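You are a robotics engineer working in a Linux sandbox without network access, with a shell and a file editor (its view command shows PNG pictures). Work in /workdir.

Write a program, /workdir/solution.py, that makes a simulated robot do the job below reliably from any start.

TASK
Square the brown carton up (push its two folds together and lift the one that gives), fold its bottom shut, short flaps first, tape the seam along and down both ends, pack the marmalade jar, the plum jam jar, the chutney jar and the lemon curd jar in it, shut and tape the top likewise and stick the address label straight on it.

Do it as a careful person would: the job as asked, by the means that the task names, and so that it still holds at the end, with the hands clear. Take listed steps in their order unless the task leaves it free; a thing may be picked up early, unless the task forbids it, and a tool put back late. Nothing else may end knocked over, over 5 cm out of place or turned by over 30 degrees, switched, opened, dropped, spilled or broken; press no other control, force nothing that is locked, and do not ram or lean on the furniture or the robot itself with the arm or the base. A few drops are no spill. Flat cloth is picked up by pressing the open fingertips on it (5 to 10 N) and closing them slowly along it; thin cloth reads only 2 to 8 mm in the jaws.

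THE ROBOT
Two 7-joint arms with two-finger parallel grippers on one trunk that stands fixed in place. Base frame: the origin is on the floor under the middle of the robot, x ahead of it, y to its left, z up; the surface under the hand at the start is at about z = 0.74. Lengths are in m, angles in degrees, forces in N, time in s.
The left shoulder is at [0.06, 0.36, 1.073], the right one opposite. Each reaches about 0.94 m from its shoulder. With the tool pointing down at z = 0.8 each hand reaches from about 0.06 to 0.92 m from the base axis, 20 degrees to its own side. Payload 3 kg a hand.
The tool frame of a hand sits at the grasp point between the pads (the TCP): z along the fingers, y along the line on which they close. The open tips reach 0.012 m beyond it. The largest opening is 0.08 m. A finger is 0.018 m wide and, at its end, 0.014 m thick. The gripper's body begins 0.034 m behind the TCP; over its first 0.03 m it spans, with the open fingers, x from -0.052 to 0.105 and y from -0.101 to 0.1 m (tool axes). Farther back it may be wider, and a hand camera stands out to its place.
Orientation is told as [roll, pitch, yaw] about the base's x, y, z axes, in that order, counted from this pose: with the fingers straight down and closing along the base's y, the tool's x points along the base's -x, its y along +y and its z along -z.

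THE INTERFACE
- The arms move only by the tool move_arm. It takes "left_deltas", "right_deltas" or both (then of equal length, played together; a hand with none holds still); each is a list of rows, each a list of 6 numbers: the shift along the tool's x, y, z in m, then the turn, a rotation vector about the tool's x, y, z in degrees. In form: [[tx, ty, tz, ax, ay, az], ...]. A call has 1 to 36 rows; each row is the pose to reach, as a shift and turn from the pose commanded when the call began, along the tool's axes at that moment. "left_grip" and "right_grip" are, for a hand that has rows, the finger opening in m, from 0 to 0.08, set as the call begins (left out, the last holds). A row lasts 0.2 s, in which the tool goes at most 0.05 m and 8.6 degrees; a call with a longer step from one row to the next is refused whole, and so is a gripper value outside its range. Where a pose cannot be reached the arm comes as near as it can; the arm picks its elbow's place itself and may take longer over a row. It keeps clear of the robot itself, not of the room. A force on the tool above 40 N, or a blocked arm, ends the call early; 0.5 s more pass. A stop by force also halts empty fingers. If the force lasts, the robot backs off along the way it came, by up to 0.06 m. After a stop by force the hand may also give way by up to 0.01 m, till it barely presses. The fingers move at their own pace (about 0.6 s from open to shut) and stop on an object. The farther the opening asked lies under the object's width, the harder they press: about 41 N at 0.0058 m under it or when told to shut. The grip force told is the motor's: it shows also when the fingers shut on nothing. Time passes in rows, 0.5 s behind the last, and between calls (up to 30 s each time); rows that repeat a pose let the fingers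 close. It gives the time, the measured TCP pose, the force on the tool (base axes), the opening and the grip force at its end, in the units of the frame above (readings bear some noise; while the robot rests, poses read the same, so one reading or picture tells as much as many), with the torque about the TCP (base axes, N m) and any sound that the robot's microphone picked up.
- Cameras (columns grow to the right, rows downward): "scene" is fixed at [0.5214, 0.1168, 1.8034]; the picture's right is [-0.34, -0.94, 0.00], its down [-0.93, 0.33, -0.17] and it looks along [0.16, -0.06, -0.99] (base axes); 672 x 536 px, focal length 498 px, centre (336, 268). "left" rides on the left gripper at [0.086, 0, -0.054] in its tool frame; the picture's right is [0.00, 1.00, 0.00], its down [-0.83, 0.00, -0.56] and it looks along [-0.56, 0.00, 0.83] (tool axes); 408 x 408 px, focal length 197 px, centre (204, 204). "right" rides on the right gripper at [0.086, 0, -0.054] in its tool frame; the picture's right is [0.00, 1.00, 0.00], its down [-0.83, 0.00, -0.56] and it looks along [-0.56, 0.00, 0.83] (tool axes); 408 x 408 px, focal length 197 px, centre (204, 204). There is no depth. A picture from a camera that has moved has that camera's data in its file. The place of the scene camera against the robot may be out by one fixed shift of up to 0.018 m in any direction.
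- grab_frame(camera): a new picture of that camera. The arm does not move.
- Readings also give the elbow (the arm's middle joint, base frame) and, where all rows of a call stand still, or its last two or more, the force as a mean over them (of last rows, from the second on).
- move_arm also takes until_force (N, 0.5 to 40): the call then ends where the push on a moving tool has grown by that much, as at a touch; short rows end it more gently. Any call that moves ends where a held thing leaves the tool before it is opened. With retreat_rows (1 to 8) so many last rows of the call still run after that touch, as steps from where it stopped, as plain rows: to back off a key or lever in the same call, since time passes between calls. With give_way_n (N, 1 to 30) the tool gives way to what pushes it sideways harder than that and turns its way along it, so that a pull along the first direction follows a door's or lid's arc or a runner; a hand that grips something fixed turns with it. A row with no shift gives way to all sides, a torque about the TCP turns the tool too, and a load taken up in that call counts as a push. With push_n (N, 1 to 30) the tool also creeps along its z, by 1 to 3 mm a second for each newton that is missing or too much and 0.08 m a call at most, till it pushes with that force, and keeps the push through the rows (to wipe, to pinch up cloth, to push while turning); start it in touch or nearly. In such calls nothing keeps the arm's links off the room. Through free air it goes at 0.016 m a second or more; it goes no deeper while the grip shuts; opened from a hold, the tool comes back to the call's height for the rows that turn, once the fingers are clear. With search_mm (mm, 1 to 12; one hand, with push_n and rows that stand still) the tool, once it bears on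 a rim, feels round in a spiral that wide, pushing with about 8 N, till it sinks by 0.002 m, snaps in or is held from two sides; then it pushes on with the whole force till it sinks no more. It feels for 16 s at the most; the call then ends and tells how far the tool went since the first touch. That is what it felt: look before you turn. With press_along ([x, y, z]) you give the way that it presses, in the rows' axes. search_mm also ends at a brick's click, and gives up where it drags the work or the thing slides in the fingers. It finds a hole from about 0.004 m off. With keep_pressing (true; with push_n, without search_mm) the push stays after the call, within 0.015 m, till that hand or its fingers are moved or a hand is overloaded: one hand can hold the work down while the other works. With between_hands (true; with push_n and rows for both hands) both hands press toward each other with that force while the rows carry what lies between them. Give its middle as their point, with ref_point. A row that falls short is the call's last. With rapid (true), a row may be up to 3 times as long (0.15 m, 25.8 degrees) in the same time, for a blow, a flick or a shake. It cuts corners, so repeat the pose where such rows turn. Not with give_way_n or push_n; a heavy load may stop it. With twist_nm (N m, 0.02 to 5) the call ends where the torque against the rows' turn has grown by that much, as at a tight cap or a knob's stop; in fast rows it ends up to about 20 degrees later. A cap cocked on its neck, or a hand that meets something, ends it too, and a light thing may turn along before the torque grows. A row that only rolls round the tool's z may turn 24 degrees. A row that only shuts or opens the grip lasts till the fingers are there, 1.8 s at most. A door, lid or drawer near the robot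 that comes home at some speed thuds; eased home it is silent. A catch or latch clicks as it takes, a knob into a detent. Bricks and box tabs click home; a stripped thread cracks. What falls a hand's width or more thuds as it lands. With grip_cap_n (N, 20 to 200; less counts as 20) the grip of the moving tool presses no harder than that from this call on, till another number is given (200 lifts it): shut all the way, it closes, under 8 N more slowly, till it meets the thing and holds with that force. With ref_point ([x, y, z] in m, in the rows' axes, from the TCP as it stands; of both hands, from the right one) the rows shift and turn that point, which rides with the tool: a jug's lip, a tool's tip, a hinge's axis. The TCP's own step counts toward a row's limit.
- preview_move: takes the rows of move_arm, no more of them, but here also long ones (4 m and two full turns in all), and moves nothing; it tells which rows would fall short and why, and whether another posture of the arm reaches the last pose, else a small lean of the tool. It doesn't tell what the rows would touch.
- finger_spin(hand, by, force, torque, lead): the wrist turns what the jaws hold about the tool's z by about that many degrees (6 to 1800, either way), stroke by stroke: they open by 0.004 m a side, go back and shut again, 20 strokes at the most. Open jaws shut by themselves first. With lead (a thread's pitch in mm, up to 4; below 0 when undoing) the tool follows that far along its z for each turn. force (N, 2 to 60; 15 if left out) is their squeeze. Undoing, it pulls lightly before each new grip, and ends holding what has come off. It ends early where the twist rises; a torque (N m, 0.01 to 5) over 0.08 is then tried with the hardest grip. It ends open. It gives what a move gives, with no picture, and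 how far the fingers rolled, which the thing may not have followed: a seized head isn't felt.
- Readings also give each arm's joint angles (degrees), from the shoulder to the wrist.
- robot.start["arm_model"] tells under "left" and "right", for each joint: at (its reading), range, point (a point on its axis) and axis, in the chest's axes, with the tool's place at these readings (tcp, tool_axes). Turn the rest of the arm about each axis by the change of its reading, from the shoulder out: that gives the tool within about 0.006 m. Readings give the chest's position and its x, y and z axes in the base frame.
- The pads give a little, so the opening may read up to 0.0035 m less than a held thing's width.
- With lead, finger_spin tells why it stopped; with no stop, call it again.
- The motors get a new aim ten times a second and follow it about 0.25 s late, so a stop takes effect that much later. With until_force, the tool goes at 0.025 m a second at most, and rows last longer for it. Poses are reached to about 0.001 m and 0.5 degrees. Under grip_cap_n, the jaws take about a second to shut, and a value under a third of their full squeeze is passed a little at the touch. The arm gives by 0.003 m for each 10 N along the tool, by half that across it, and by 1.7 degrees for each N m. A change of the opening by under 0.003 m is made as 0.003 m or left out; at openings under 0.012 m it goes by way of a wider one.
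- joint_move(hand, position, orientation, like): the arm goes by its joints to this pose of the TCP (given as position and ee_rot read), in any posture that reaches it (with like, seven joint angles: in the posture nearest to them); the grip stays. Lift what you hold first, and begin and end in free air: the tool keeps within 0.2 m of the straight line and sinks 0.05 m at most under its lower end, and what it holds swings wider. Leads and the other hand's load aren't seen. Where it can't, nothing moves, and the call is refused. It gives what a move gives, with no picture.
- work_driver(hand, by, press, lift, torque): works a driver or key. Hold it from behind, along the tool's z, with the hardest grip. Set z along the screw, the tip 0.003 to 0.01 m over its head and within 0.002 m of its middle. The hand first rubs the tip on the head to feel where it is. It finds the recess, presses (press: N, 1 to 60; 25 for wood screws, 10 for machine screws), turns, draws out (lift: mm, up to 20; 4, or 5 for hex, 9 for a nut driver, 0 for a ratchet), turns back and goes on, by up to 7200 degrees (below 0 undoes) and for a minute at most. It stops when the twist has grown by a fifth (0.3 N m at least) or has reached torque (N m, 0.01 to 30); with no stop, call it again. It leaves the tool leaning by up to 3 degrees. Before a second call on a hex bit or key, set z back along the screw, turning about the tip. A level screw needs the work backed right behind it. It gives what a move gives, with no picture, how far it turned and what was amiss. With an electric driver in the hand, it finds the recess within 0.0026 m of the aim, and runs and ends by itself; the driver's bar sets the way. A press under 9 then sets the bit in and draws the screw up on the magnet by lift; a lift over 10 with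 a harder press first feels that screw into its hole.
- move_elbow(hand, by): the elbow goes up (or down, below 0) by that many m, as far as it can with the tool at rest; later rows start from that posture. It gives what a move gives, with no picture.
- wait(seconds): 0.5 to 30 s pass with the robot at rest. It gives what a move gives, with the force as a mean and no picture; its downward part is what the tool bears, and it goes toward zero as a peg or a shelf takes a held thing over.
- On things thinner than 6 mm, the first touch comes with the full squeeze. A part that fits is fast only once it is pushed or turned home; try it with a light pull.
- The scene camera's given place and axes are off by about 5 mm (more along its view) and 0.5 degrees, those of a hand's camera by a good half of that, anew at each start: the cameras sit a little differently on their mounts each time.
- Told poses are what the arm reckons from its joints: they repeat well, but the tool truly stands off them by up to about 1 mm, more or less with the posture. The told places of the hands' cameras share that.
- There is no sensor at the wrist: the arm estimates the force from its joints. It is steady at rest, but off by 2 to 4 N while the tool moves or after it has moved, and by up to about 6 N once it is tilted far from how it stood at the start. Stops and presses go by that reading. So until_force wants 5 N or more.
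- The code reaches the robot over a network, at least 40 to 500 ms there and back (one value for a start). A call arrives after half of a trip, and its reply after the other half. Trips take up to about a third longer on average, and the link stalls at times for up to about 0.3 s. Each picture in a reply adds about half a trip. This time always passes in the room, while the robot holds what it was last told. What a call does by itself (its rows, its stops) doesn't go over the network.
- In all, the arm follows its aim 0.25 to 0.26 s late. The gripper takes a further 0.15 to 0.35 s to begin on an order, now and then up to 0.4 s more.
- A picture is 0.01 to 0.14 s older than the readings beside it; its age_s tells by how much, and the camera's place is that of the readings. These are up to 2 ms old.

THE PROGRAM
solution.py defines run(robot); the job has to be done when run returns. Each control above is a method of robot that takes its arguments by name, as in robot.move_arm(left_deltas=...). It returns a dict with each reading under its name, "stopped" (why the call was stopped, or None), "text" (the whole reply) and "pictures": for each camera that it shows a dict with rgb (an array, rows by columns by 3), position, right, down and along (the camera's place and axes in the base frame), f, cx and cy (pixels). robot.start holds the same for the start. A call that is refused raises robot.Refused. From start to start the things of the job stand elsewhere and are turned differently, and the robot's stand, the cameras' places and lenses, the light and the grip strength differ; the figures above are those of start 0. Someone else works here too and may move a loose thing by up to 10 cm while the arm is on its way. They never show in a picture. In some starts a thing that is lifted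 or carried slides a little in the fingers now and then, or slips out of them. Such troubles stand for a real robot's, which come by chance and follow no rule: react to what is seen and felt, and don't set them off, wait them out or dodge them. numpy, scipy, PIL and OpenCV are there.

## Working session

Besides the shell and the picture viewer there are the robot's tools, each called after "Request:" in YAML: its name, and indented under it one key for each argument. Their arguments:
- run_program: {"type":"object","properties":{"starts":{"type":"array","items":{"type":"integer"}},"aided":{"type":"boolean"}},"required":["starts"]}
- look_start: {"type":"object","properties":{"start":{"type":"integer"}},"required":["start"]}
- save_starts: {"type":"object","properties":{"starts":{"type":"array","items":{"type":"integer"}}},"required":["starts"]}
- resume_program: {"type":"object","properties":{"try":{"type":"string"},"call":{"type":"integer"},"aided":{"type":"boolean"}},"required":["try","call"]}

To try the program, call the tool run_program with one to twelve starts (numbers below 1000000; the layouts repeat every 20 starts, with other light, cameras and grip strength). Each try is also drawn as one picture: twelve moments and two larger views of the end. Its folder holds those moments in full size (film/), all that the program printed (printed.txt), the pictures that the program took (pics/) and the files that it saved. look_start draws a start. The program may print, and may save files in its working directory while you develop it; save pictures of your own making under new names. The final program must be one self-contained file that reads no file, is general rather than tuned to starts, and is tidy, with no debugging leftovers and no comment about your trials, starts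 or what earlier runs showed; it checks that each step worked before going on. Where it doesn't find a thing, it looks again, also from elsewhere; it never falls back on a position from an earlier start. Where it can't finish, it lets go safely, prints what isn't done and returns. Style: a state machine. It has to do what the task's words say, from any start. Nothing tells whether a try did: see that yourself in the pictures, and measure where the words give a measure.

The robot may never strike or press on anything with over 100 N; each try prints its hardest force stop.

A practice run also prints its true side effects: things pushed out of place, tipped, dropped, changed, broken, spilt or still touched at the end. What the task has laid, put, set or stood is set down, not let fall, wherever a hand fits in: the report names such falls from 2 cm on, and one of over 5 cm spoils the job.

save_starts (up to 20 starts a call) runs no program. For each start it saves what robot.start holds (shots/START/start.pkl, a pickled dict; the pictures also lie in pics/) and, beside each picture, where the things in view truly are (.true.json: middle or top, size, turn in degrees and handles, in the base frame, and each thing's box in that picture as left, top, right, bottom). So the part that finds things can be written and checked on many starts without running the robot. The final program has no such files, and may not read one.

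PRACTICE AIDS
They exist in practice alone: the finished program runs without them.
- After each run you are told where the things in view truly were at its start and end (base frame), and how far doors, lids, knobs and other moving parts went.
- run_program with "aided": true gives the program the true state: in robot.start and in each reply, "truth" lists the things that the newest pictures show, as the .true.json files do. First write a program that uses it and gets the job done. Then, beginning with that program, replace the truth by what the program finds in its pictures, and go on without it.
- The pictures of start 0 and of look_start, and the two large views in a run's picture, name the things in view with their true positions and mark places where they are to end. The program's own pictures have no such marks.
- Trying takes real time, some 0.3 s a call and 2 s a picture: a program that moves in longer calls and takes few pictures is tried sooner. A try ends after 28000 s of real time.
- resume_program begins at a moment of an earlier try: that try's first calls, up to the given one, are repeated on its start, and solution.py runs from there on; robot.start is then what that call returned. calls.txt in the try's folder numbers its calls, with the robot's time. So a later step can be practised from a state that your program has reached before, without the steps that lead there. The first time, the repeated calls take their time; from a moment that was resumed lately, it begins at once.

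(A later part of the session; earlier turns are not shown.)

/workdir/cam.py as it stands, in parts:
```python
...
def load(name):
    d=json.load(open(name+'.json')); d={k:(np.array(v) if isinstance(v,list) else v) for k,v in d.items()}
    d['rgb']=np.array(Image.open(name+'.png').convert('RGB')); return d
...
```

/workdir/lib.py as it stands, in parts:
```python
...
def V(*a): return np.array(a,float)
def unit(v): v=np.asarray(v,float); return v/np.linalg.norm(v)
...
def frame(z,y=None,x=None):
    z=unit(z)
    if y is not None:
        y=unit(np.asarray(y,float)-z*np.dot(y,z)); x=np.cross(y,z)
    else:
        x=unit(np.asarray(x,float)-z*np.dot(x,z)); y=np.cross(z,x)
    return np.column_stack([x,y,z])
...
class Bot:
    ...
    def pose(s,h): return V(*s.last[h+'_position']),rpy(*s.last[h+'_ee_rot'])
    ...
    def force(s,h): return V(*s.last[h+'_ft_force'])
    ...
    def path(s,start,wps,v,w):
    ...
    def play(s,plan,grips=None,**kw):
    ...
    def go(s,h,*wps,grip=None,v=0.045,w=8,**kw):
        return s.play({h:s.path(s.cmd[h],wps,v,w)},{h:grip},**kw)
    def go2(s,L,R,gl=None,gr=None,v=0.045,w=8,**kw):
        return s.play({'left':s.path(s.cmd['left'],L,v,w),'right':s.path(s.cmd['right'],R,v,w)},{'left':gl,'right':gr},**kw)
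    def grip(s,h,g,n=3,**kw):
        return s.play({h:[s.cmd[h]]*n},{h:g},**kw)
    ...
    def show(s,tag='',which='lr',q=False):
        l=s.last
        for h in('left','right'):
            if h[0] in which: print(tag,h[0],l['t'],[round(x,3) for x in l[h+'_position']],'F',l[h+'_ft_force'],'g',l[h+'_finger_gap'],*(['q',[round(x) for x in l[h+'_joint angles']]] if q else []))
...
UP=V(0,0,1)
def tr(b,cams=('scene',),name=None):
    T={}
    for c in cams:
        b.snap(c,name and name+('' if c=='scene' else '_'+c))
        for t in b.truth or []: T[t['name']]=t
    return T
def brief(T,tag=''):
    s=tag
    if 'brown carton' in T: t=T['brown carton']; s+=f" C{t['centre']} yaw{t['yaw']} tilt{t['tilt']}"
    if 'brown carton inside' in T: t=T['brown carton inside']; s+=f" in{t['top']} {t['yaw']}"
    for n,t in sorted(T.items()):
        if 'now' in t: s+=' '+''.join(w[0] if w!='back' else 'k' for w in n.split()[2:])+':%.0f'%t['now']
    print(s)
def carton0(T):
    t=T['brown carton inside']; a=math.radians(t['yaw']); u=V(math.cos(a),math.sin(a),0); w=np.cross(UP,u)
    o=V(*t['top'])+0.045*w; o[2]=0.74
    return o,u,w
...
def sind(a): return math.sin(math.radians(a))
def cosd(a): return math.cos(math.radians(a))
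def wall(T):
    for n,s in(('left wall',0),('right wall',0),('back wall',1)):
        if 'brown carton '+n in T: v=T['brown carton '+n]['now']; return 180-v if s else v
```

Request:
run_program:
  starts: [5]
  aided: true

```text
start 5: the program crashed; ended at 9 s after 7 calls; force stops 1, the hardest at 40 N; side effects: parcel back is still touched; parcel left is still touched; picture: runs/012_start5/film.png
truly, at the start (base frame, m): brown carton middle [0.498, -0.186, 0.742], turned -77.0 degrees; marmalade jar middle [0.458, 0.146, 0.771], turned -103.0 degrees; brown carton inside top [0.454, -0.196, 0.818], turned -77.0 degrees; plum jam jar middle [0.456, 0.064, 0.771], turned -94.0 degrees; chutney jar middle [0.54, 0.145, 0.771], turned -85.0 degrees; lemon curd jar middle [0.538, 0.063, 0.771], turned -76.0 degrees; address label middle [0.644, 0.118, 0.815], turned -87.0 degrees; brown carton back top flap middle [0.617, -0.312, 0.751], turned to 0.0 degrees (shut 90.0, open 0.0); carton leaflet middle [0.861, -0.288, 0.873], turned -82.0 degrees; brown carton right top flap middle [0.62, -0.343, 0.744], turned to -0.0 degrees (shut 90.0, open 0.0); brown carton back wall middle [0.531, -0.332, 0.751], turned to 178.0 degrees (shut 90.0, open 0.0); label feeder middle [0.67, 0.12, 0.777], turned -87.0 degrees; brown carton front top flap middle [0.584, -0.166, 0.742], turned to 0.0 degrees (shut 90.0, open 0.0); brown carton right wall middle [0.538, -0.362, 0.744], turned to 2.0 degrees (shut 90.0, open 0.0); brown carton left top flap middle [0.574, -0.138, 0.748], turned to 0.0 degrees (shut 90.0, open 0.0); brown carton left wall middle [0.491, -0.156, 0.748], turned to 2.0 degrees (shut 90.0, open 0.0)
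truly, at the end (base frame, m): brown carton middle [0.499, -0.195, 0.745], turned -77.0 degrees; marmalade jar middle [0.458, 0.146, 0.771], turned -103.0 degrees; plum jam jar middle [0.456, 0.064, 0.771], turned -94.0 degrees; chutney jar middle [0.54, 0.145, 0.771], turned -85.0 degrees; lemon curd jar middle [0.538, 0.063, 0.771], turned -76.0 degrees; address label middle [0.644, 0.118, 0.815], turned -87.0 degrees; brown carton left wall middle [0.491, -0.16, 0.773], turned to 19.6 degrees (shut 90.0, open 0.0); brown carton right wall middle [0.538, -0.366, 0.777], turned to 19.6 degrees (shut 90.0, open 0.0); red tape gun middle [0.54, -0.528, 0.769], turned 3.0 degrees; brown carton back wall middle [0.53, -0.331, 0.804], turned to 160.4 degrees (shut 90.0, open 0.0); brown carton left top flap middle [0.574, -0.141, 0.773], turned to 0.0 degrees (shut 90.0, open 0.0); brown carton left bottom flap middle [0.408, -0.178, 0.773], turned to 0.0 degrees (shut 90.0, open 0.0); brown carton right top flap middle [0.62, -0.347, 0.776], turned to -0.0 degrees (shut 90.0, open 0.0); brown carton right bottom flap middle [0.455, -0.384, 0.776], turned to -0.0 degrees (shut 90.0, open 0.0); brown carton back top flap middle [0.616, -0.311, 0.804], turned to 0.0 degrees (shut 90.0, open 0.0); brown carton front top flap middle [0.586, -0.175, 0.745], turned to 0.0 degrees (shut 90.0, open 0.0)
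truly, parts that move: brown carton back top flap turns from 90 (shut) to 0 (open) degrees: 0 at the start, 0 to 0 on the way, 0 at the end; brown carton right top flap turns from 90 (shut) to 0 (open) degrees: -0 at the start, -0 to -0 on the way, -0 at the end; brown carton back wall turns from 90 (shut) to 0 (open) degrees: 178 at the start, 160.2 to 178 on the way, 160.4 at the end; brown carton front top flap turns from 90 (shut) to 0 (open) degrees: 0 at the start, 0 to 0 on the way, 0 at the end; brown carton right wall turns from 90 (shut) to 0 (open) degrees: 2 at the start, 2 to 19.6 on the way, 19.6 at the end; brown carton left top flap turns from 90 (shut) to 0 (open) degrees: 0 at the start, 0 to 0 on the way, 0 at the end; brown carton left wall turns from 90 (shut) to 0 (open) degrees: 2 at the start, 2 to 19.8 on the way, 19.6 at the end; brown carton left bottom flap turns from 90 (shut) to 0 (open) degrees: 0 at the start, 0 to 0 on the way, 0 at the end
pop F -19.6 23.7 4.8 2.8 wall 8.5 tilt 0 [0.499, -0.188, 0.742]
STOP stopped in row 7 (left hand): the force on the tool passed its limit at 40 N (the readings are from after the stop); the commanded pose is now the measured one
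40 F -6.2 3.0 1.4 -0.2 wall 19.6 tilt 2 [0.499, -0.195, 0.745]
Traceback (most recent call last):
  File "solution.py", line 26, in run
    seq(range(44,77,4)); st(76,'a76')
    ~~~^^^^^^^^^^^^^^^^
  File "solution.py", line 24, in seq
    P=[both(a) for a in As]; b.play({'left':[p[0] for p in P],'right':[p[1] for p in P]})
                             ~~~~~~^^^^^^^^^^^^^^^^^^^^^^^^^^^^^^^^^^^^^^^^^^^^^^^^^^^^^^
  File "/workdir/lib.py", line 48, in play
    s.last=s.r.move_arm(**a,**kw)
           ~~~~~~~~~~~~^^^^^^^^^^
Refused: row 1 steps farther than a row can; nothing moved
```

```bash
cd /workdir; cat runs/012_start5/calls.txt | cut -c1-300; ls runs/012_start5/film runs/012_start5/pics
```

```text
1 3.8 s move_arm
2 5.0 s move_arm
3 7.2 s move_arm
4 7.3 s grab_frame
5 9.2 s move_arm
6 9.3 s grab_frame
runs/012_start5/film:
00_0s.png
01_0s.png
02_7s.png
03_7s.png
04_7s.png
05_7s.png
06_7s.png
07_9s.png
08_9s.png
09_9s.png
10_9s.png
11_9s.png

runs/012_start5/pics:
000_left.json
000_left.png
000_right.json
000_right.png
000_scene.json
000_scene.png
005_scene.json
005_scene.png
007_scene.json
007_scene.png
```

View /workdir/runs/012_start5/film.png

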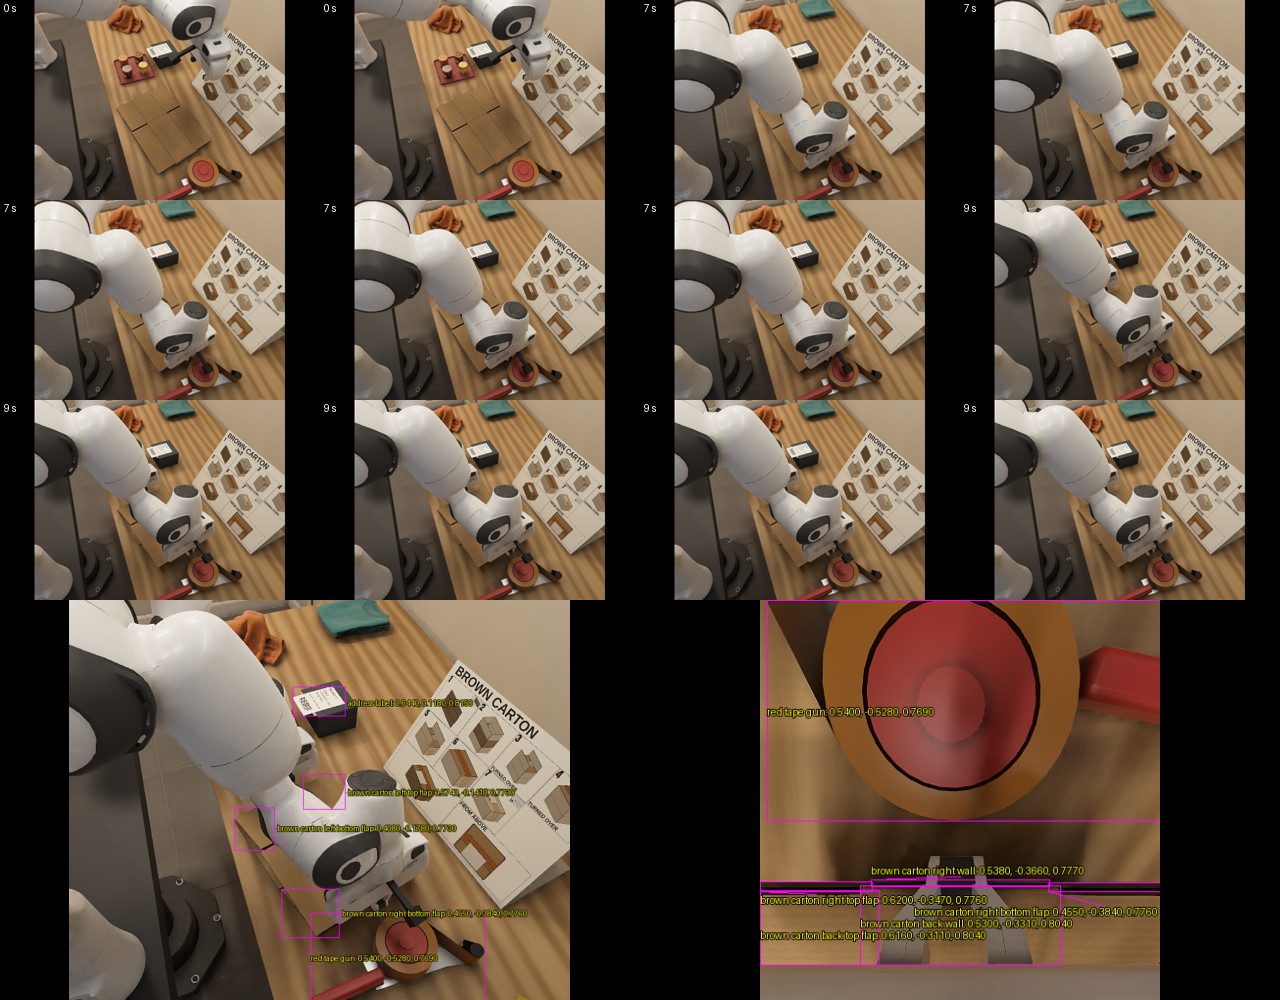

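```bash
cd /workdir; cat > solution.py <<'EOF'
import sys,os,time,pickle
sys.path.insert(0,'/workdir')
from lib import *
def run(robot):
    b=Bot(robot)
    T={t['name']:t for t in robot.start['truth']}
    o,u,w=carton0(T)
    A=o-0.105*u
    def R(t,s): return frame(z=-UP*cosd(t)+u*sind(t),x=s*u)
    def L(t,s,z,h=0.0025): return A+s*u+UP*z-R(t,-1)@V(-0.009,0,0.012-h),R(t,-1)
    def Rr(t,s,z,h=0.007): return A+s*u+UP*z-R(t,1)@V(-0.009,0,0.012-h),R(t,1)
    def st(tag,name=None):
        T=tr(b,name=name); print(tag,'F',round(b.force('left')@u,1),round(b.force('right')@u,1),b.force('left')[2],b.force('right')[2],'zl',b.pose('left')[0][2],'wall',wall(T),'tilt',T.get('brown carton',{}).get('tilt'),T.get('brown carton',{}).get('centre'))
        return wall(T)
    b.go2([L(5,-.007,.15),L(5,-.007,.02)],[Rr(4,.367,.15),Rr(4,.367,.03)],0,0)
    b.go2([L(5,-.007,.004)],[Rr(4,.367,.009)],v=0.01)
    b.go2([L(5,.005,.004),L(5,.005,.008),L(5,.009,.008)],[Rr(4,.355,.009),Rr(4,.355,.028),Rr(4,.351,.028)],v=0.004)
    st('pop')
    def both(a,press=0):
        k=np.interp(a,[8,20,40,80],[.018,.012,.008,.005]); s=np.interp(a,[20,50],[0,.07]); l=np.interp(a,[8,35,75],[5,5,27]); r=np.interp(a,[8,75,120],[4,42,42])
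        z=np.interp(a,[8,20,60,76],[.004,.008,.008,0])
        g=math.atan2(.15*sind(a),.21+.15*cosd(a)); t=.0035*sind(min(a,90)*.6); kr=k/2-t
        return L(l,s+k/2-t,z+.004+.018*sind(l-5)),Rr(r,s+.21+(.15-press)*cosd(a)-kr*math.cos(g),z+.0035+(.15-press)*sind(a)-kr*math.sin(g))
    def seq(As):
        P=[both(a) for a in As]; b.play({'left':[p[0] for p in P],'right':[p[1] for p in P]})
    seq([10,12,14,16,18,20]); st(20)
    seq(range(23,42,3)); st(41)
    seq(range(44,77,4)); st(76,'a76')
    b.go('right',*[both(a,p)[1] for a,p in((77,.002),(78,.004),(79,.006))],v=0.004); st('press')
    p,Rl=b.cmd['left']; b.go('left',(p-0.01*u,Rl),(p-0.02*u+0.03*UP,Rl),(p-0.10*u+0.2*UP,Rl),v=0.02); st('left off','off')
    for a0,a1 in((80,92),(92,105),(105,120)):
        b.go('right',*[both(a,np.interp(a,[80,110],[.006,.002]))[1] for a in np.linspace(a0,a1,4)],v=0.01); st(a1,'a%d'%a1)
        if a1==92: continue
        b.go('right',*[both(a,0)[1] for a in np.linspace(a1,60,8)],v=0.02); st('rel','rel%d'%a1)
        if a1==105: b.go('right',*[both(a,.004)[1] for a in np.linspace(66,105,8)],v=0.02)
EOF
```

```text
(no output)
```

Request:
run_program:
  starts: [5]
  aided: true

```text
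start 5: the program ran to its end; ended at 35 s after 25 calls; force stops 0; side effects: none; picture: runs/013_start5/film.png
truly, at the start (base frame, m): brown carton middle [0.498, -0.186, 0.742], turned -77.0 degrees; marmalade jar middle [0.458, 0.146, 0.771], turned -103.0 degrees; brown carton inside top [0.454, -0.196, 0.818], turned -77.0 degrees; plum jam jar middle [0.456, 0.064, 0.771], turned -94.0 degrees; chutney jar middle [0.54, 0.145, 0.771], turned -85.0 degrees; lemon curd jar middle [0.538, 0.063, 0.771], turned -76.0 degrees; address label middle [0.644, 0.118, 0.815], turned -87.0 degrees; brown carton back top flap middle [0.617, -0.312, 0.751], turned to 0.0 degrees (shut 90.0, open 0.0); carton leaflet middle [0.861, -0.288, 0.873], turned -82.0 degrees; brown carton right top flap middle [0.62, -0.343, 0.744], turned to -0.0 degrees (shut 90.0, open 0.0); brown carton back wall middle [0.531, -0.332, 0.751], turned to 178.0 degrees (shut 90.0, open 0.0); label feeder middle [0.67, 0.12, 0.777], turned -87.0 degrees; brown carton front top flap middle [0.584, -0.166, 0.742], turned to 0.0 degrees (shut 90.0, open 0.0); brown carton right wall middle [0.538, -0.362, 0.744], turned to 2.0 degrees (shut 90.0, open 0.0); brown carton left top flap middle [0.574, -0.138, 0.748], turned to 0.0 degrees (shut 90.0, open 0.0); brown carton left wall middle [0.491, -0.156, 0.748], turned to 2.0 degrees (shut 90.0, open 0.0)
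truly, at the end (base frame, m): brown carton middle [0.496, -0.184, 0.742], turned -77.0 degrees; marmalade jar middle [0.458, 0.146, 0.771], turned -103.0 degrees; plum jam jar middle [0.456, 0.064, 0.771], turned -94.0 degrees; chutney jar middle [0.54, 0.145, 0.771], turned -85.0 degrees; lemon curd jar middle [0.538, 0.063, 0.771], turned -76.0 degrees; address label middle [0.644, 0.118, 0.815], turned -87.0 degrees; brown carton right wall middle [0.534, -0.348, 0.783], turned to 33.1 degrees (shut 90.0, open 0.0); brown carton back wall middle [0.524, -0.306, 0.828], turned to 146.9 degrees (shut 90.0, open 0.0); red tape gun middle [0.54, -0.528, 0.769], turned 3.0 degrees; brown carton right top flap middle [0.617, -0.329, 0.783], turned to -0.0 degrees (shut 90.0, open 0.0); brown carton right bottom flap middle [0.451, -0.367, 0.783], turned to -0.0 degrees (shut 90.0, open 0.0); brown carton back top flap middle [0.611, -0.286, 0.828], turned to 0.0 degrees (shut 90.0, open 0.0); brown carton back bottom flap middle [0.438, -0.326, 0.828], turned to 0.0 degrees (shut 90.0, open 0.0); brown carton left wall middle [0.486, -0.142, 0.786], turned to 33.1 degrees (shut 90.0, open 0.0); brown carton left top flap middle [0.568, -0.122, 0.786], turned to 0.0 degrees (shut 90.0, open 0.0); brown carton left bottom flap middle [0.403, -0.161, 0.786], turned to 0.0 degrees (shut 90.0, open 0.0)
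truly, parts that move: brown carton back top flap turns from 90 (shut) to 0 (open) degrees: 0 at the start, 0 to 0 on the way, 0 at the end; brown carton right top flap turns from 90 (shut) to 0 (open) degrees: -0 at the start, -0 to -0 on the way, -0 at the end; brown carton back wall turns from 90 (shut) to 0 (open) degrees: 178 at the start, 98.3 to 178 on the way, 146.9 at the end; brown carton front top flap turns from 90 (shut) to 0 (open) degrees: 0 at the start, 0 to 0.1 on the way, 0.1 at the end; brown carton right wall turns from 90 (shut) to 0 (open) degrees: 2 at the start, 2 to 81.7 on the way, 33.1 at the end; brown carton left top flap turns from 90 (shut) to 0 (open) degrees: 0 at the start, 0 to 0 on the way, 0 at the end; brown carton left wall turns from 90 (shut) to 0 (open) degrees: 2 at the start, 2 to 81.7 on the way, 33.1 at the end; brown carton left bottom flap turns from 90 (shut) to 0 (open) degrees: 0 at the start, 0 to 0 on the way, 0 at the end
pop F -19.2 20.7 -2.1 3.0 zl 0.753 wall 10.0 tilt 0 [0.498, -0.187, 0.742]
20 F -9.9 8.9 -1.9 0.9 zl 0.7581 wall 24.8 tilt 1 [0.498, -0.188, 0.744]
41 F -3.6 2.8 -1.4 -1.2 zl 0.76 wall 45.5 tilt 2 [0.509, -0.236, 0.747]
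76 F -2.8 2.5 -1.7 2.5 zl 0.7555 wall 79.2 tilt 2 [0.513, -0.256, 0.746]
press F -6.9 8.4 -2.5 21.2 zl 0.7554 wall 81.7 tilt 2 [0.513, -0.256, 0.745]
left off F 1.6 3.9 -1.2 18.2 zl 0.9554 wall 80.9 tilt 0 [0.513, -0.256, 0.742]
92 F 1.4 -0.0 -1.2 -0.6 zl 0.9554 wall 33.1 tilt 0 [0.496, -0.184, 0.742]
105 F 1.4 -0.7 -1.3 -1.2 zl 0.9554 wall 33.1 tilt 0 [0.496, -0.184, 0.742]
rel F 0.7 0.4 -1.2 0.3 zl 0.9555 wall 33.1 tilt 0 [0.496, -0.184, 0.742]
120 F 0.3 -0.7 -0.4 0.8 zl 0.9555 wall 33.1 tilt 0 [0.496, -0.184, 0.742]
rel F 0.5 -1.6 -0.3 -0.6 zl 0.9554 wall 33.1 tilt 0 [0.496, -0.184, 0.742]
```

```bash
cd /workdir
cat >> lib.py <<'EOF'
import pickle
def truth0(n): return {t['name']:t for t in json.load(open('/workdir/shots/%d/pics/000_scene.true.json'%n))}
EOF
python3 -c "
from lib import *
print(carton0(truth0(5)))"; sed -n 1,12p runs/013_start5/calls.txt
cat > solution.py <<'EOF'
import sys,os,time,pickle
sys.path.insert(0,'/workdir')
from lib import *
def run(robot):
    b=Bot(robot)
    o,u,w=carton0(truth0(5))
    A0=o-0.105*u
    def R(t,s): return frame(z=-UP*cosd(t)+u*sind(t),x=s*u)
    def st(tag,name=None):
        T=tr(b,name=name); print(tag,'F',round(b.force('left')@u,1),round(b.force('right')@u,1),b.force('left')[2],b.force('right')[2],'wall',wall(T),'tilt',T.get('brown carton',{}).get('tilt'),T.get('brown carton',{}).get('centre'))
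        return wall(T)
    def both(a,rho,k=.004):
        B=A0+u*(.21+.09)+UP*.0045
        A=B+.21*(-u*cosd(rho)+UP*sind(rho)); C=B+.15*(u*cosd(a-rho)+UP*sind(a-rho)); d=unit(C-A)
        l=max(5,a-rho-47); r=math.degrees(math.asin(d[2]))
        Rl,Rr=R(l,-1),R(r,1)
        return (A+d*(k/2-.002)-UP*.001-Rl@V(-.009,0,.012),Rl),(C-d*(k/2-.003)-Rr@V(-.009,0,.005),Rr)
    def seq(As,k=.004):
        P=[both(a,r,k) for a,r in As]; b.go2([p[0] for p in P],[p[1] for p in P],v=.015,w=4)
    rho=lambda a:np.interp(a,[45,76,120,140],[2,6,22,34])
    seq([(a,rho(a)) for a in range(76,101,4)]); st(100,'a100')
    seq([(a,rho(a)) for a in range(100,55,-4)],0); st(56)
    seq([(a,rho(a)) for a in range(60,121,4)]); st(120,'a120')
    seq([(a,rho(a)) for a in range(120,67,-4)],0); st(68)
EOF
```

```text
1 3.8 s move_arm
2 5.0 s move_arm
3 7.4 s move_arm
4 7.5 s grab_frame
5 9.4 s move_arm
6 9.5 s grab_frame
7 11.5 s move_arm
8 11.6 s grab_frame
9 14.1 s move_arm
10 14.2 s grab_frame
11 15.7 s move_arm
12 15.8 s grab_frameTraceback (most recent call last):
  File "<string>", line 3, in <module>
    print(carton0(truth0(5)))
                  ~~~~~~^^^
  File "/workdir/lib.py", line 112, in truth0
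    def truth0(n): return {t['name']:t for t in json.load(open('/workdir/shots/%d/pics/000_scene.true.json'%n))}
                           ~^^^^^^^^
TypeError: string indices must be integers, not 'str'
```

Request:
resume_program:
  try: "013_start5"
  call: 10
  aided: true

```text
start 5: the program crashed; ended at 14 s after 0 calls; force stops 0; side effects: parcel back is still touched; parcel left is still touched; picture: runs/014_start5/film.png
truly, at the start (base frame, m): brown carton middle [0.498, -0.186, 0.742], turned -77.0 degrees; marmalade jar middle [0.458, 0.146, 0.771], turned -103.0 degrees; brown carton inside top [0.454, -0.196, 0.818], turned -77.0 degrees; plum jam jar middle [0.456, 0.064, 0.771], turned -94.0 degrees; chutney jar middle [0.54, 0.145, 0.771], turned -85.0 degrees; lemon curd jar middle [0.538, 0.063, 0.771], turned -76.0 degrees; address label middle [0.644, 0.118, 0.815], turned -87.0 degrees; brown carton back top flap middle [0.617, -0.312, 0.751], turned to 0.0 degrees (shut 90.0, open 0.0); carton leaflet middle [0.861, -0.288, 0.873], turned -82.0 degrees; brown carton right top flap middle [0.62, -0.343, 0.744], turned to -0.0 degrees (shut 90.0, open 0.0); brown carton back wall middle [0.531, -0.332, 0.751], turned to 178.0 degrees (shut 90.0, open 0.0); label feeder middle [0.67, 0.12, 0.777], turned -87.0 degrees; brown carton front top flap middle [0.584, -0.166, 0.742], turned to 0.0 degrees (shut 90.0, open 0.0); brown carton right wall middle [0.538, -0.362, 0.744], turned to 2.0 degrees (shut 90.0, open 0.0); brown carton left top flap middle [0.574, -0.138, 0.748], turned to 0.0 degrees (shut 90.0, open 0.0); brown carton left wall middle [0.491, -0.156, 0.748], turned to 2.0 degrees (shut 90.0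, open 0.0)
truly, at the end (base frame, m): brown carton middle [0.513, -0.256, 0.746], turned -77.0 degrees; marmalade jar middle [0.458, 0.146, 0.771], turned -103.0 degrees; plum jam jar middle [0.456, 0.064, 0.771], turned -94.0 degrees; chutney jar middle [0.54, 0.145, 0.771], turned -85.0 degrees; lemon curd jar middle [0.538, 0.063, 0.771], turned -76.0 degrees; address label middle [0.644, 0.118, 0.815], turned -87.0 degrees; brown carton left wall middle [0.493, -0.168, 0.826], turned to 79.2 degrees (shut 90.0, open 0.0); brown carton right wall middle [0.541, -0.376, 0.816], turned to 79.2 degrees (shut 90.0, open 0.0); brown carton back wall middle [0.521, -0.289, 0.896], turned to 100.8 degrees (shut 90.0, open 0.0); brown carton left top flap middle [0.576, -0.149, 0.826], turned to 0.0 degrees (shut 90.0, open 0.0); brown carton left bottom flap middle [0.41, -0.187, 0.826], turned to -0.0 degrees (shut 90.0, open 0.0); brown carton right top flap middle [0.624, -0.357, 0.816], turned to -0.0 degrees (shut 90.0, open 0.0); brown carton right bottom flap middle [0.458, -0.395, 0.816], turned to -0.0 degrees (shut 90.0, open 0.0); brown carton back top flap middle [0.607, -0.269, 0.896], turned to 0.0 degrees (shut 90.0, open 0.0); brown carton back bottom flap middle [0.434, -0.309, 0.896], turned to -0.0 degrees (shut 90.0, open 0.0); brown carton front top flap middle [0.6, -0.236, 0.746], turned to 0.0 degrees (shut 90.0, open 0.0)
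truly, parts that move: brown carton back top flap turns from 90 (shut) to 0 (open) degrees: 0 at the start, 0 to 0 on the way, 0 at the end; brown carton right top flap turns from 90 (shut) to 0 (open) degrees: -0 at the start, -0 to -0 on the way, -0 at the end; brown carton back wall turns from 90 (shut) to 0 (open) degrees: 178 at the start, 100.8 to 178 on the way, 100.8 at the end; brown carton front top flap turns from 90 (shut) to 0 (open) degrees: 0 at the start, 0 to 0 on the way, 0 at the end; brown carton right wall turns from 90 (shut) to 0 (open) degrees: 2 at the start, 2 to 79.2 on the way, 79.2 at the end; brown carton left top flap turns from 90 (shut) to 0 (open) degrees: 0 at the start, 0 to 0 on the way, 0 at the end; brown carton left wall turns from 90 (shut) to 0 (open) degrees: 2 at the start, 2 to 79.2 on the way, 79.2 at the end; brown carton left bottom flap turns from 90 (shut) to 0 (open) degrees: 0 at the start, 0 to 0 on the way, -0 at the end
Traceback (most recent call last):
  File "solution.py", line 6, in run
    o,u,w=carton0(truth0(5))
                  ~~~~~~^^^
  File "/workdir/lib.py", line 112, in truth0
    def truth0(n): return {t['name']:t for t in json.load(open('/workdir/shots/%d/pics/000_scene.true.json'%n))}
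                           ~^^^^^^^^
TypeError: string indices must be integers, not 'str'
```

```bash
cd /workdir; python3 - <<'EOF'
s=open('lib.py').read()
s=s.replace("for t in json.load(open('/workdir/shots/%d/pics/000_scene.true.json'%n))}","for t in json.load(open('/workdir/shots/%d/pics/000_scene.true.json'%n))['things']}")
open('lib.py','w').write(s)
EOF
python3 -c "
from lib import *
print(carton0(truth0(5)))"
```

```text
(array([ 0.49784665, -0.1858772 ,  0.74      ]), array([ 0.22495105, -0.97437006,  0.        ]), array([ 0.97437006,  0.22495105, -0.        ]))
```

Request:
resume_program:
  try: "013_start5"
  call: 10
  aided: true

```text
start 5: the program ran to its end; ended at 28 s after 8 calls; force stops 1, the hardest at 44 N; side effects: none; picture: runs/015_start5/film.png
truly, at the start (base frame, m): brown carton middle [0.498, -0.186, 0.742], turned -77.0 degrees; marmalade jar middle [0.458, 0.146, 0.771], turned -103.0 degrees; brown carton inside top [0.454, -0.196, 0.818], turned -77.0 degrees; plum jam jar middle [0.456, 0.064, 0.771], turned -94.0 degrees; chutney jar middle [0.54, 0.145, 0.771], turned -85.0 degrees; lemon curd jar middle [0.538, 0.063, 0.771], turned -76.0 degrees; address label middle [0.644, 0.118, 0.815], turned -87.0 degrees; brown carton back top flap middle [0.617, -0.312, 0.751], turned to 0.0 degrees (shut 90.0, open 0.0); carton leaflet middle [0.861, -0.288, 0.873], turned -82.0 degrees; brown carton right top flap middle [0.62, -0.343, 0.744], turned to -0.0 degrees (shut 90.0, open 0.0); brown carton back wall middle [0.531, -0.332, 0.751], turned to 178.0 degrees (shut 90.0, open 0.0); label feeder middle [0.67, 0.12, 0.777], turned -87.0 degrees; brown carton front top flap middle [0.584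, -0.166, 0.742], turned to 0.0 degrees (shut 90.0, open 0.0); brown carton right wall middle [0.538, -0.362, 0.744], turned to 2.0 degrees (shut 90.0, open 0.0); brown carton left top flap middle [0.574, -0.138, 0.748], turned to 0.0 degrees (shut 90.0, open 0.0); brown carton left wall middle [0.491, -0.156, 0.748], turned to 2.0 degrees (shut 90.0, open 0.0)
truly, at the end (base frame, m): brown carton middle [0.528, -0.319, 0.742], turned -77.0 degrees; marmalade jar middle [0.458, 0.146, 0.771], turned -103.0 degrees; plum jam jar middle [0.456, 0.064, 0.771], turned -94.0 degrees; chutney jar middle [0.54, 0.145, 0.771], turned -85.0 degrees; lemon curd jar middle [0.538, 0.063, 0.771], turned -76.0 degrees; address label middle [0.644, 0.118, 0.815], turned -87.0 degrees; brown carton back wall middle [0.545, -0.392, 0.875], turned to 120.1 degrees (shut 90.0, open 0.0); brown carton left wall middle [0.512, -0.251, 0.81], turned to 59.9 degrees (shut 90.0, open 0.0); brown carton back top flap middle [0.631, -0.372, 0.875], turned to 0.1 degrees (shut 90.0, open 0.0); brown carton back bottom flap middle [0.458, -0.412, 0.875], turned to 0.0 degrees (shut 90.0, open 0.0); brown carton right wall middle [0.56, -0.459, 0.808], turned to 59.9 degrees (shut 90.0, open 0.0); brown carton left top flap middle [0.595, -0.232, 0.81], turned to 0.0 degrees (shut 90.0, open 0.0); brown carton left bottom flap middle [0.429, -0.271, 0.81], turned to -0.0 degrees (shut 90.0, open 0.0); brown carton right top flap middle [0.643, -0.44, 0.807], turned to -0.0 degrees (shut 90.0, open 0.0); brown carton right bottom flap middle [0.478, -0.478, 0.807], turned to 0.0 degrees (shut 90.0, open 0.0); red tape gun middle [0.54, -0.528, 0.769], turned 3.0 degrees
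truly, parts that move: brown carton back top flap turns from 90 (shut) to 0 (open) degrees: 0 at the start, 0 to 0.1 on the way, 0.1 at the end; brown carton right top flap turns from 90 (shut) to 0 (open) degrees: -0 at the start, -0 to -0 on the way, -0 at the end; brown carton back wall turns from 90 (shut) to 0 (open) degrees: 178 at the start, 61.6 to 178 on the way, 120.1 at the end; brown carton front top flap turns from 90 (shut) to 0 (open) degrees: 0 at the start, 0 to 0 on the way, 0 at the end; brown carton right wall turns from 90 (shut) to 0 (open) degrees: 2 at the start, 2 to 118.4 on the way, 59.9 at the end; brown carton left top flap turns from 90 (shut) to 0 (open) degrees: 0 at the start, 0 to 0 on the way, 0 at the end; brown carton left wall turns from 90 (shut) to 0 (open) degrees: 2 at the start, 2 to 118.4 on the way, 59.9 at the end; brown carton left bottom flap turns from 90 (shut) to 0 (open) degrees: 0 at the start, 0 to 0 on the way, -0 at the end
100 F -0.4 1.3 -2.8 0.0 wall 102.4 tilt 15 [0.518, -0.277, 0.77]
56 F 0.5 -0.1 -1.3 0.1 wall 50.4 tilt 0 [0.515, -0.27, 0.742]
120 F -4.6 2.2 -3.1 9.7 wall 117.7 tilt 6 [0.527, -0.32, 0.753]
STOP stopped in row 13 (right hand): the force on the tool passed its limit at 44 N (the readings are from after the stop); the commanded pose is now the measured one
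68 F 2.0 -0.8 -1.9 -0.6 wall 61.9 tilt 0 [0.528, -0.319, 0.742]
```

```bash
cd /workdir
python3 - <<'EOF'
s=open('solution.py').read()
i=s.index("    seq([(a,rho(a)) for a in range(76,101,4)])")
s=s[:i]+'''    seq([(a,rho(a)) for a in range(76,101,4)]); st(100)
    for i in range(3):
        b.last=robot.wait(seconds=10); print(b.force('left')@u,b.force('right')@u,b.last['text'][-200:].replace('\\n',' ') if i==0 else '')
    seq([(a,rho(a)) for a in range(100,51,-4)],0); st(52)
    b.last=robot.wait(seconds=10); st('later')
'''
open('solution.py','w').write(s)
EOF
```

```text
(no output)
```

Request:
resume_program:
  try: "013_start5"
  call: 10
  aided: true

```text
start 5: the program ran to its end; ended at 64 s after 9 calls; force stops 0; side effects: none; picture: runs/016_start5/film.png
truly, at the start (base frame, m): brown carton middle [0.498, -0.186, 0.742], turned -77.0 degrees; marmalade jar middle [0.458, 0.146, 0.771], turned -103.0 degrees; brown carton inside top [0.454, -0.196, 0.818], turned -77.0 degrees; plum jam jar middle [0.456, 0.064, 0.771], turned -94.0 degrees; chutney jar middle [0.54, 0.145, 0.771], turned -85.0 degrees; lemon curd jar middle [0.538, 0.063, 0.771], turned -76.0 degrees; address label middle [0.644, 0.118, 0.815], turned -87.0 degrees; brown carton back top flap middle [0.617, -0.312, 0.751], turned to 0.0 degrees (shut 90.0, open 0.0); carton leaflet middle [0.861, -0.288, 0.873], turned -82.0 degrees; brown carton right top flap middle [0.62, -0.343, 0.744], turned to -0.0 degrees (shut 90.0, open 0.0); brown carton back wall middle [0.531, -0.332, 0.751], turned to 178.0 degrees (shut 90.0, open 0.0); label feeder middle [0.67, 0.12, 0.777], turned -87.0 degrees; brown carton front top flap middle [0.584, -0.166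, 0.742], turned to 0.0 degrees (shut 90.0, open 0.0); brown carton right wall middle [0.538, -0.362, 0.744], turned to 2.0 degrees (shut 90.0, open 0.0); brown carton left top flap middle [0.574, -0.138, 0.748], turned to 0.0 degrees (shut 90.0, open 0.0); brown carton left wall middle [0.491, -0.156, 0.748], turned to 2.0 degrees (shut 90.0, open 0.0)
truly, at the end (base frame, m): brown carton middle [0.518, -0.273, 0.742], turned -77.0 degrees; address label middle [0.644, 0.118, 0.815], turned -87.0 degrees; brown carton left wall middle [0.504, -0.213, 0.805], turned to 53.0 degrees (shut 90.0, open 0.0); brown carton right wall middle [0.551, -0.421, 0.803], turned to 53.0 degrees (shut 90.0, open 0.0); red tape gun middle [0.54, -0.528, 0.769], turned 3.0 degrees; brown carton left top flap middle [0.587, -0.194, 0.805], turned to 0.0 degrees (shut 90.0, open 0.0); brown carton left bottom flap middle [0.421, -0.232, 0.805], turned to 0.0 degrees (shut 90.0, open 0.0); brown carton right top flap middle [0.634, -0.402, 0.802], turned to -0.0 degrees (shut 90.0, open 0.0); brown carton back wall middle [0.538, -0.361, 0.865], turned to 127.0 degrees (shut 90.0, open 0.0); brown carton right bottom flap middle [0.469, -0.44, 0.802], turned to 0.0 degrees (shut 90.0, open 0.0); brown carton front top flap middle [0.604, -0.253, 0.742], turned to 0.0 degrees (shut 90.0, open 0.0); brown carton front bottom flap middle [0.431, -0.293, 0.742], turned to 0.0 degrees (shut 90.0, open 0.0); brown carton back top flap middle [0.624, -0.341, 0.865], turned to 0.0 degrees (shut 90.0, open 0.0); brown carton back bottom flap middle [0.451, -0.381, 0.865], turned to 0.0 degrees (shut 90.0, open 0.0); label feeder middle [0.67, 0.12, 0.777], turned -87.0 degrees; yellow tea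 towel middle [0.688, -0.787, 0.768], its own corners [[0.685, -0.83, 0.741], [0.656, -0.908, 0.741], [0.738, -0.792, 0.741], [0.734, -0.653, 0.741]], 19% lying open
truly, parts that move: brown carton back top flap turns from 90 (shut) to 0 (open) degrees: 0 at the start, 0 to 0 on the way, 0 at the end; brown carton right top flap turns from 90 (shut) to 0 (open) degrees: -0 at the start, -0 to -0 on the way, -0 at the end; brown carton back wall turns from 90 (shut) to 0 (open) degrees: 178 at the start, 77.5 to 178 on the way, 127 at the end; brown carton front top flap turns from 90 (shut) to 0 (open) degrees: 0 at the start, 0 to 0 on the way, 0 at the end; brown carton right wall turns from 90 (shut) to 0 (open) degrees: 2 at the start, 2 to 102.5 on the way, 53 at the end; brown carton left top flap turns from 90 (shut) to 0 (open) degrees: 0 at the start, 0 to 0 on the way, 0 at the end; brown carton left wall turns from 90 (shut) to 0 (open) degrees: 2 at the start, 2 to 102.5 on the way, 53 at the end; brown carton left bottom flap turns from 90 (shut) to 0 (open) degrees: -0 at the start, -0 to -0 on the way, 0 at the end
100 F -0.4 1.3 -2.8 0.0 wall 102.4 tilt 15 [0.518, -0.277, 0.77]
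-0.07506725225559083 1.3040893591371474 oint angles: [19.3, 6.1, -19.2, 141.0, -40.1, 34.5, -69.0] right_elbow: [0.1741, -0.3491, 1.3789] chest position: [-0.0, -0.0001, 1.073] chest axes: [[1.0, 0.0, 0.0], [0.0, 1.0, 0.0], [0.0, 0.0, 1.0]]
-0.09756235768997731 1.3340410493125117 
-0.00012535121145381661 1.281594253702761 
52 F -0.6 -0.0 -1.1 0.3 wall 53.0 tilt 0 [0.518, -0.273, 0.742]
later F -0.7 -0.1 -1.1 0.2 wall 53.0 tilt 0 [0.518, -0.273, 0.742]
```

```bash
cd /workdir
python3 - <<'EOF'
s=open('solution.py').read()
i=s.index("    seq([(a,rho(a)) for a in range(76,101,4)])")
s=s[:i]+'''    seq([(a,rho(a)) for a in range(76,125,4)]); st(124)
    seq([(a,rho(a)) for a in range(120,55,-4)],0)
    pl,Rl=b.cmd['left']; pr,Rq=b.cmd['right']
    b.go2([(pl-.03*u+.02*UP,Rl),(pl-.06*u+.25*UP,R(0,-1))],[(pr+.02*u+.02*UP,Rq),(pr+.08*u+.15*UP,R(0,1)),([.5,-.5,1.1],rpy())])
    T=tr(b,name='rest'); brief(T,'rest')
    o,u,w=carton0({'brown carton inside':{'top':V(*T['brown carton']['centre'])-0.045*w,'yaw':T['brown carton']['yaw']}})
    th=wall(T); h=0.15*sind(th)+0.005
    c=o+u*0.15*cosd(th)
    def RP(t): return frame(z=w*sind(t)-UP*cosd(t),x=-u)
    P=c-0.102*w+UP*(h+0.012)
    b.go('left',(P-0.07*w+0.1*UP,RP(30)),(P-0.07*w+0.01*UP,RP(60)),grip=0.08); b.show('pre','l',1)
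    b.go('left',(P,RP(60)),v=0.02); b.grip('left',0,5); ft(b,'left','pinch'); brief(tr(b,name='pinch'),'pinch')
    def tip(a):
        e=np.interp(a,[0,60,90],[20,25,5]); lw,lz=-0.177-.052*cosd(e),h+.052*sind(e)
        return c+w*(0.127-0.19*min(a/70,1)+lw*cosd(a)+lz*sind(a))+UP*(-lw*sind(a)+lz*cosd(a)+0.006*(1-a/90)),RP(90-a-np.interp(a,[0,60,90],[30,30,5]))
    for a0,a1 in((0,30),(30,60),(60,90)):
        b.go('left',*[tip(a) for a in np.linspace(a0,a1,7)[1:]]); ft(b,'left',a1); brief(tr(b,name='t%d'%a1),'t%d'%a1)
    b.grip('left',0.04,4); b.go('left',(b.cmd['left'][0]+0.15*UP,None)); T=tr(b,('scene','left'),'stand'); brief(T,'stand')
    for n,t in T.items():
        if 'bottom flap' in n: print(n,t['pivot'],t['axis'],t['handles'])
'''
s=s.replace("    o,u,w=carton0(truth0(5))","    global o,u,w\n    o,u,w=carton0(truth0(5))")
open('solution.py','w').write(s)
EOF
```

```text
(no output)
```

Request:
resume_program:
  try: "013_start5"
  call: 10
  aided: true

```text
start 5: the program ran to its end; ended at 42 s after 19 calls; force stops 0; side effects: none; picture: runs/017_start5/film.png
truly, at the start (base frame, m): brown carton middle [0.498, -0.186, 0.742], turned -77.0 degrees; marmalade jar middle [0.458, 0.146, 0.771], turned -103.0 degrees; brown carton inside top [0.454, -0.196, 0.818], turned -77.0 degrees; plum jam jar middle [0.456, 0.064, 0.771], turned -94.0 degrees; chutney jar middle [0.54, 0.145, 0.771], turned -85.0 degrees; lemon curd jar middle [0.538, 0.063, 0.771], turned -76.0 degrees; address label middle [0.644, 0.118, 0.815], turned -87.0 degrees; brown carton back top flap middle [0.617, -0.312, 0.751], turned to 0.0 degrees (shut 90.0, open 0.0); carton leaflet middle [0.861, -0.288, 0.873], turned -82.0 degrees; brown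 carton right top flap middle [0.62, -0.343, 0.744], turned to -0.0 degrees (shut 90.0, open 0.0); brown carton back wall middle [0.531, -0.332, 0.751], turned to 178.0 degrees (shut 90.0, open 0.0); label feeder middle [0.67, 0.12, 0.777], turned -87.0 degrees; brown carton front top flap middle [0.584, -0.166, 0.742], turned to 0.0 degrees (shut 90.0, open 0.0); brown carton right wall middle [0.538, -0.362, 0.744], turned to 2.0 degrees (shut 90.0, open 0.0); brown carton left top flap middle [0.574, -0.138, 0.748], turned to 0.0 degrees (shut 90.0, open 0.0); brown carton left wall middle [0.491, -0.156, 0.748], turned to 2.0 degrees (shut 90.0, open 0.0)
truly, at the end (base frame, m): brown carton middle [0.516, -0.275, 0.742], turned -77.0 degrees; brown carton back bottom flap middle [0.446, -0.365, 0.877], turned to 0.0 degrees (shut 90.0, open 0.0); brown carton back wall middle [0.532, -0.345, 0.877], turned to 118.7 degrees (shut 90.0, open 0.0); brown carton right bottom flap middle [0.465, -0.433, 0.808], turned to 0.0 degrees (shut 90.0, open 0.0); brown carton back top flap middle [0.619, -0.325, 0.877], turned to 0.1 degrees (shut 90.0, open 0.0); brown carton right wall middle [0.548, -0.414, 0.809], turned to 61.3 degrees (shut 90.0, open 0.0); brown carton left bottom flap middle [0.417, -0.226, 0.81], turned to -0.0 degrees (shut 90.0, open 0.0); brown carton left wall middle [0.5, -0.206, 0.81], turned to 61.3 degrees (shut 90.0, open 0.0); brown carton front bottom flap middle [0.429, -0.295, 0.742], turned to 0.2 degrees (shut 90.0, open 0.0); brown carton right top flap middle [0.631, -0.395, 0.808], turned to -0.0 degrees (shut 90.0, open 0.0); brown carton left top flap middle [0.583, -0.187, 0.81], turned to 0.0 degrees (shut 90.0, open 0.0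); red tape gun middle [0.54, -0.528, 0.769], turned 3.0 degrees
truly, parts that move: brown carton back top flap turns from 90 (shut) to 0 (open) degrees: 0 at the start, 0 to 0.1 on the way, 0.1 at the end; brown carton right top flap turns from 90 (shut) to 0 (open) degrees: -0 at the start, -0 to -0 on the way, -0 at the end; brown carton back wall turns from 90 (shut) to 0 (open) degrees: 178 at the start, 53.8 to 178 on the way, 118.7 at the end; brown carton front top flap turns from 90 (shut) to 0 (open) degrees: 0 at the start, 0 to 0.1 on the way, 0.1 at the end; brown carton right wall turns from 90 (shut) to 0 (open) degrees: 2 at the start, 2 to 126.2 on the way, 61.3 at the end; brown carton left top flap turns from 90 (shut) to 0 (open) degrees: 0 at the start, 0 to 0 on the way, 0 at the end; brown carton left wall turns from 90 (shut) to 0 (open) degrees: 2 at the start, 2 to 126.2 on the way, 61.3 at the end; brown carton left bottom flap turns from 90 (shut) to 0 (open) degrees: -0 at the start, -0 to -0 on the way, -0 at the end
124 F -0.3 0.9 -2.8 0.2 wall 126.2 tilt 25 [0.52, -0.282, 0.786]
rest C[0.516, -0.275, 0.742] yaw-77.0 tilt0 kbf:0 ktf:0 kw:119 fbf:0 ftf:0 lbf:-0 ltf:0 lw:61 rbf:0 rtf:-0 rw:61
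  off left 0.0834 27.7
pre l 29.3 [0.364, -0.384, 0.982] F [-1.3, 0.0, -1.1] g 0.0796 q [70, 60, 11, 43, -42, 80, 7]
  off left 0.0531 27.8
  off left 0.0532 27.7
pinch [-1.6, -0.1, -1.2] [-0.04, -0.25, 0.13] gap 0.0 13.9 q [66, 63, 10, 43, -42, 75, 5]
pinch C[0.516, -0.275, 0.742] yaw-77.0 tilt0 kbf:0 ktf:0 kw:119 fbf:0 ftf:0 lbf:-0 ltf:0 lw:61 rbf:0 rtf:-0 rw:61
  off left 0.027 5.5
30 [-0.3, 0.3, -0.9] [-0.01, -0.01, 0.04] gap 0.0 14.1 q [66, 67, 4, 30, -28, 80, -5]
t30 C[0.516, -0.275, 0.742] yaw-77.0 tilt0 kbf:0 ktf:0 kw:119 fbf:0 ftf:0 lbf:-0 ltf:0 lw:61 rbf:0 rtf:-0 rw:61
  off left 0.087 22.9
60 [-0.7, -0.8, -2.4] [0.19, -0.14, 0.11] gap 0.0 13.9 q [66, 69, 4, 25, -26, 82, -7]
t60 C[0.516, -0.275, 0.742] yaw-77.0 tilt0 kbf:0 ktf:0 kw:119 fbf:0 ftf:0 lbf:-0 ltf:0 lw:61 rbf:0 rtf:-0 rw:61
  off left 0.1589 27.0
90 [-1.3, 0.6, -0.6] [-0.12, -0.15, 0.07] gap 0.0 13.4 q [66, 68, 1, 28, -23, 81, -8]
t90 C[0.516, -0.275, 0.742] yaw-77.0 tilt0 kbf:0 ktf:0 kw:119 fbf:0 ftf:0 lbf:-0 ltf:0 lw:61 rbf:0 rtf:-0 rw:61
  off left 0.159 27.0
  off left 0.2075 27.0
stand C[0.516, -0.275, 0.742] yaw-77.0 tilt0 kbf:0 ktf:0 kw:119 fbf:0 ftf:0 lbf:-0 ltf:0 lw:61 rbf:0 rtf:-0 rw:61
brown carton back bottom flap [0.483, -0.357, 0.877] [0.23, -0.97, 0.0] [[0.424, -0.405, 0.877]]
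brown carton right bottom flap [0.503, -0.425, 0.808] [-0.11, 0.47, -0.88] [[0.434, -0.429, 0.787]]
brown carton left bottom flap [0.454, -0.217, 0.81] [0.11, -0.47, 0.88] [[0.391, -0.244, 0.831]]
brown carton front bottom flap [0.466, -0.287, 0.742] [-0.23, 0.97, 0.0] [[0.393, -0.269, 0.742]]
```

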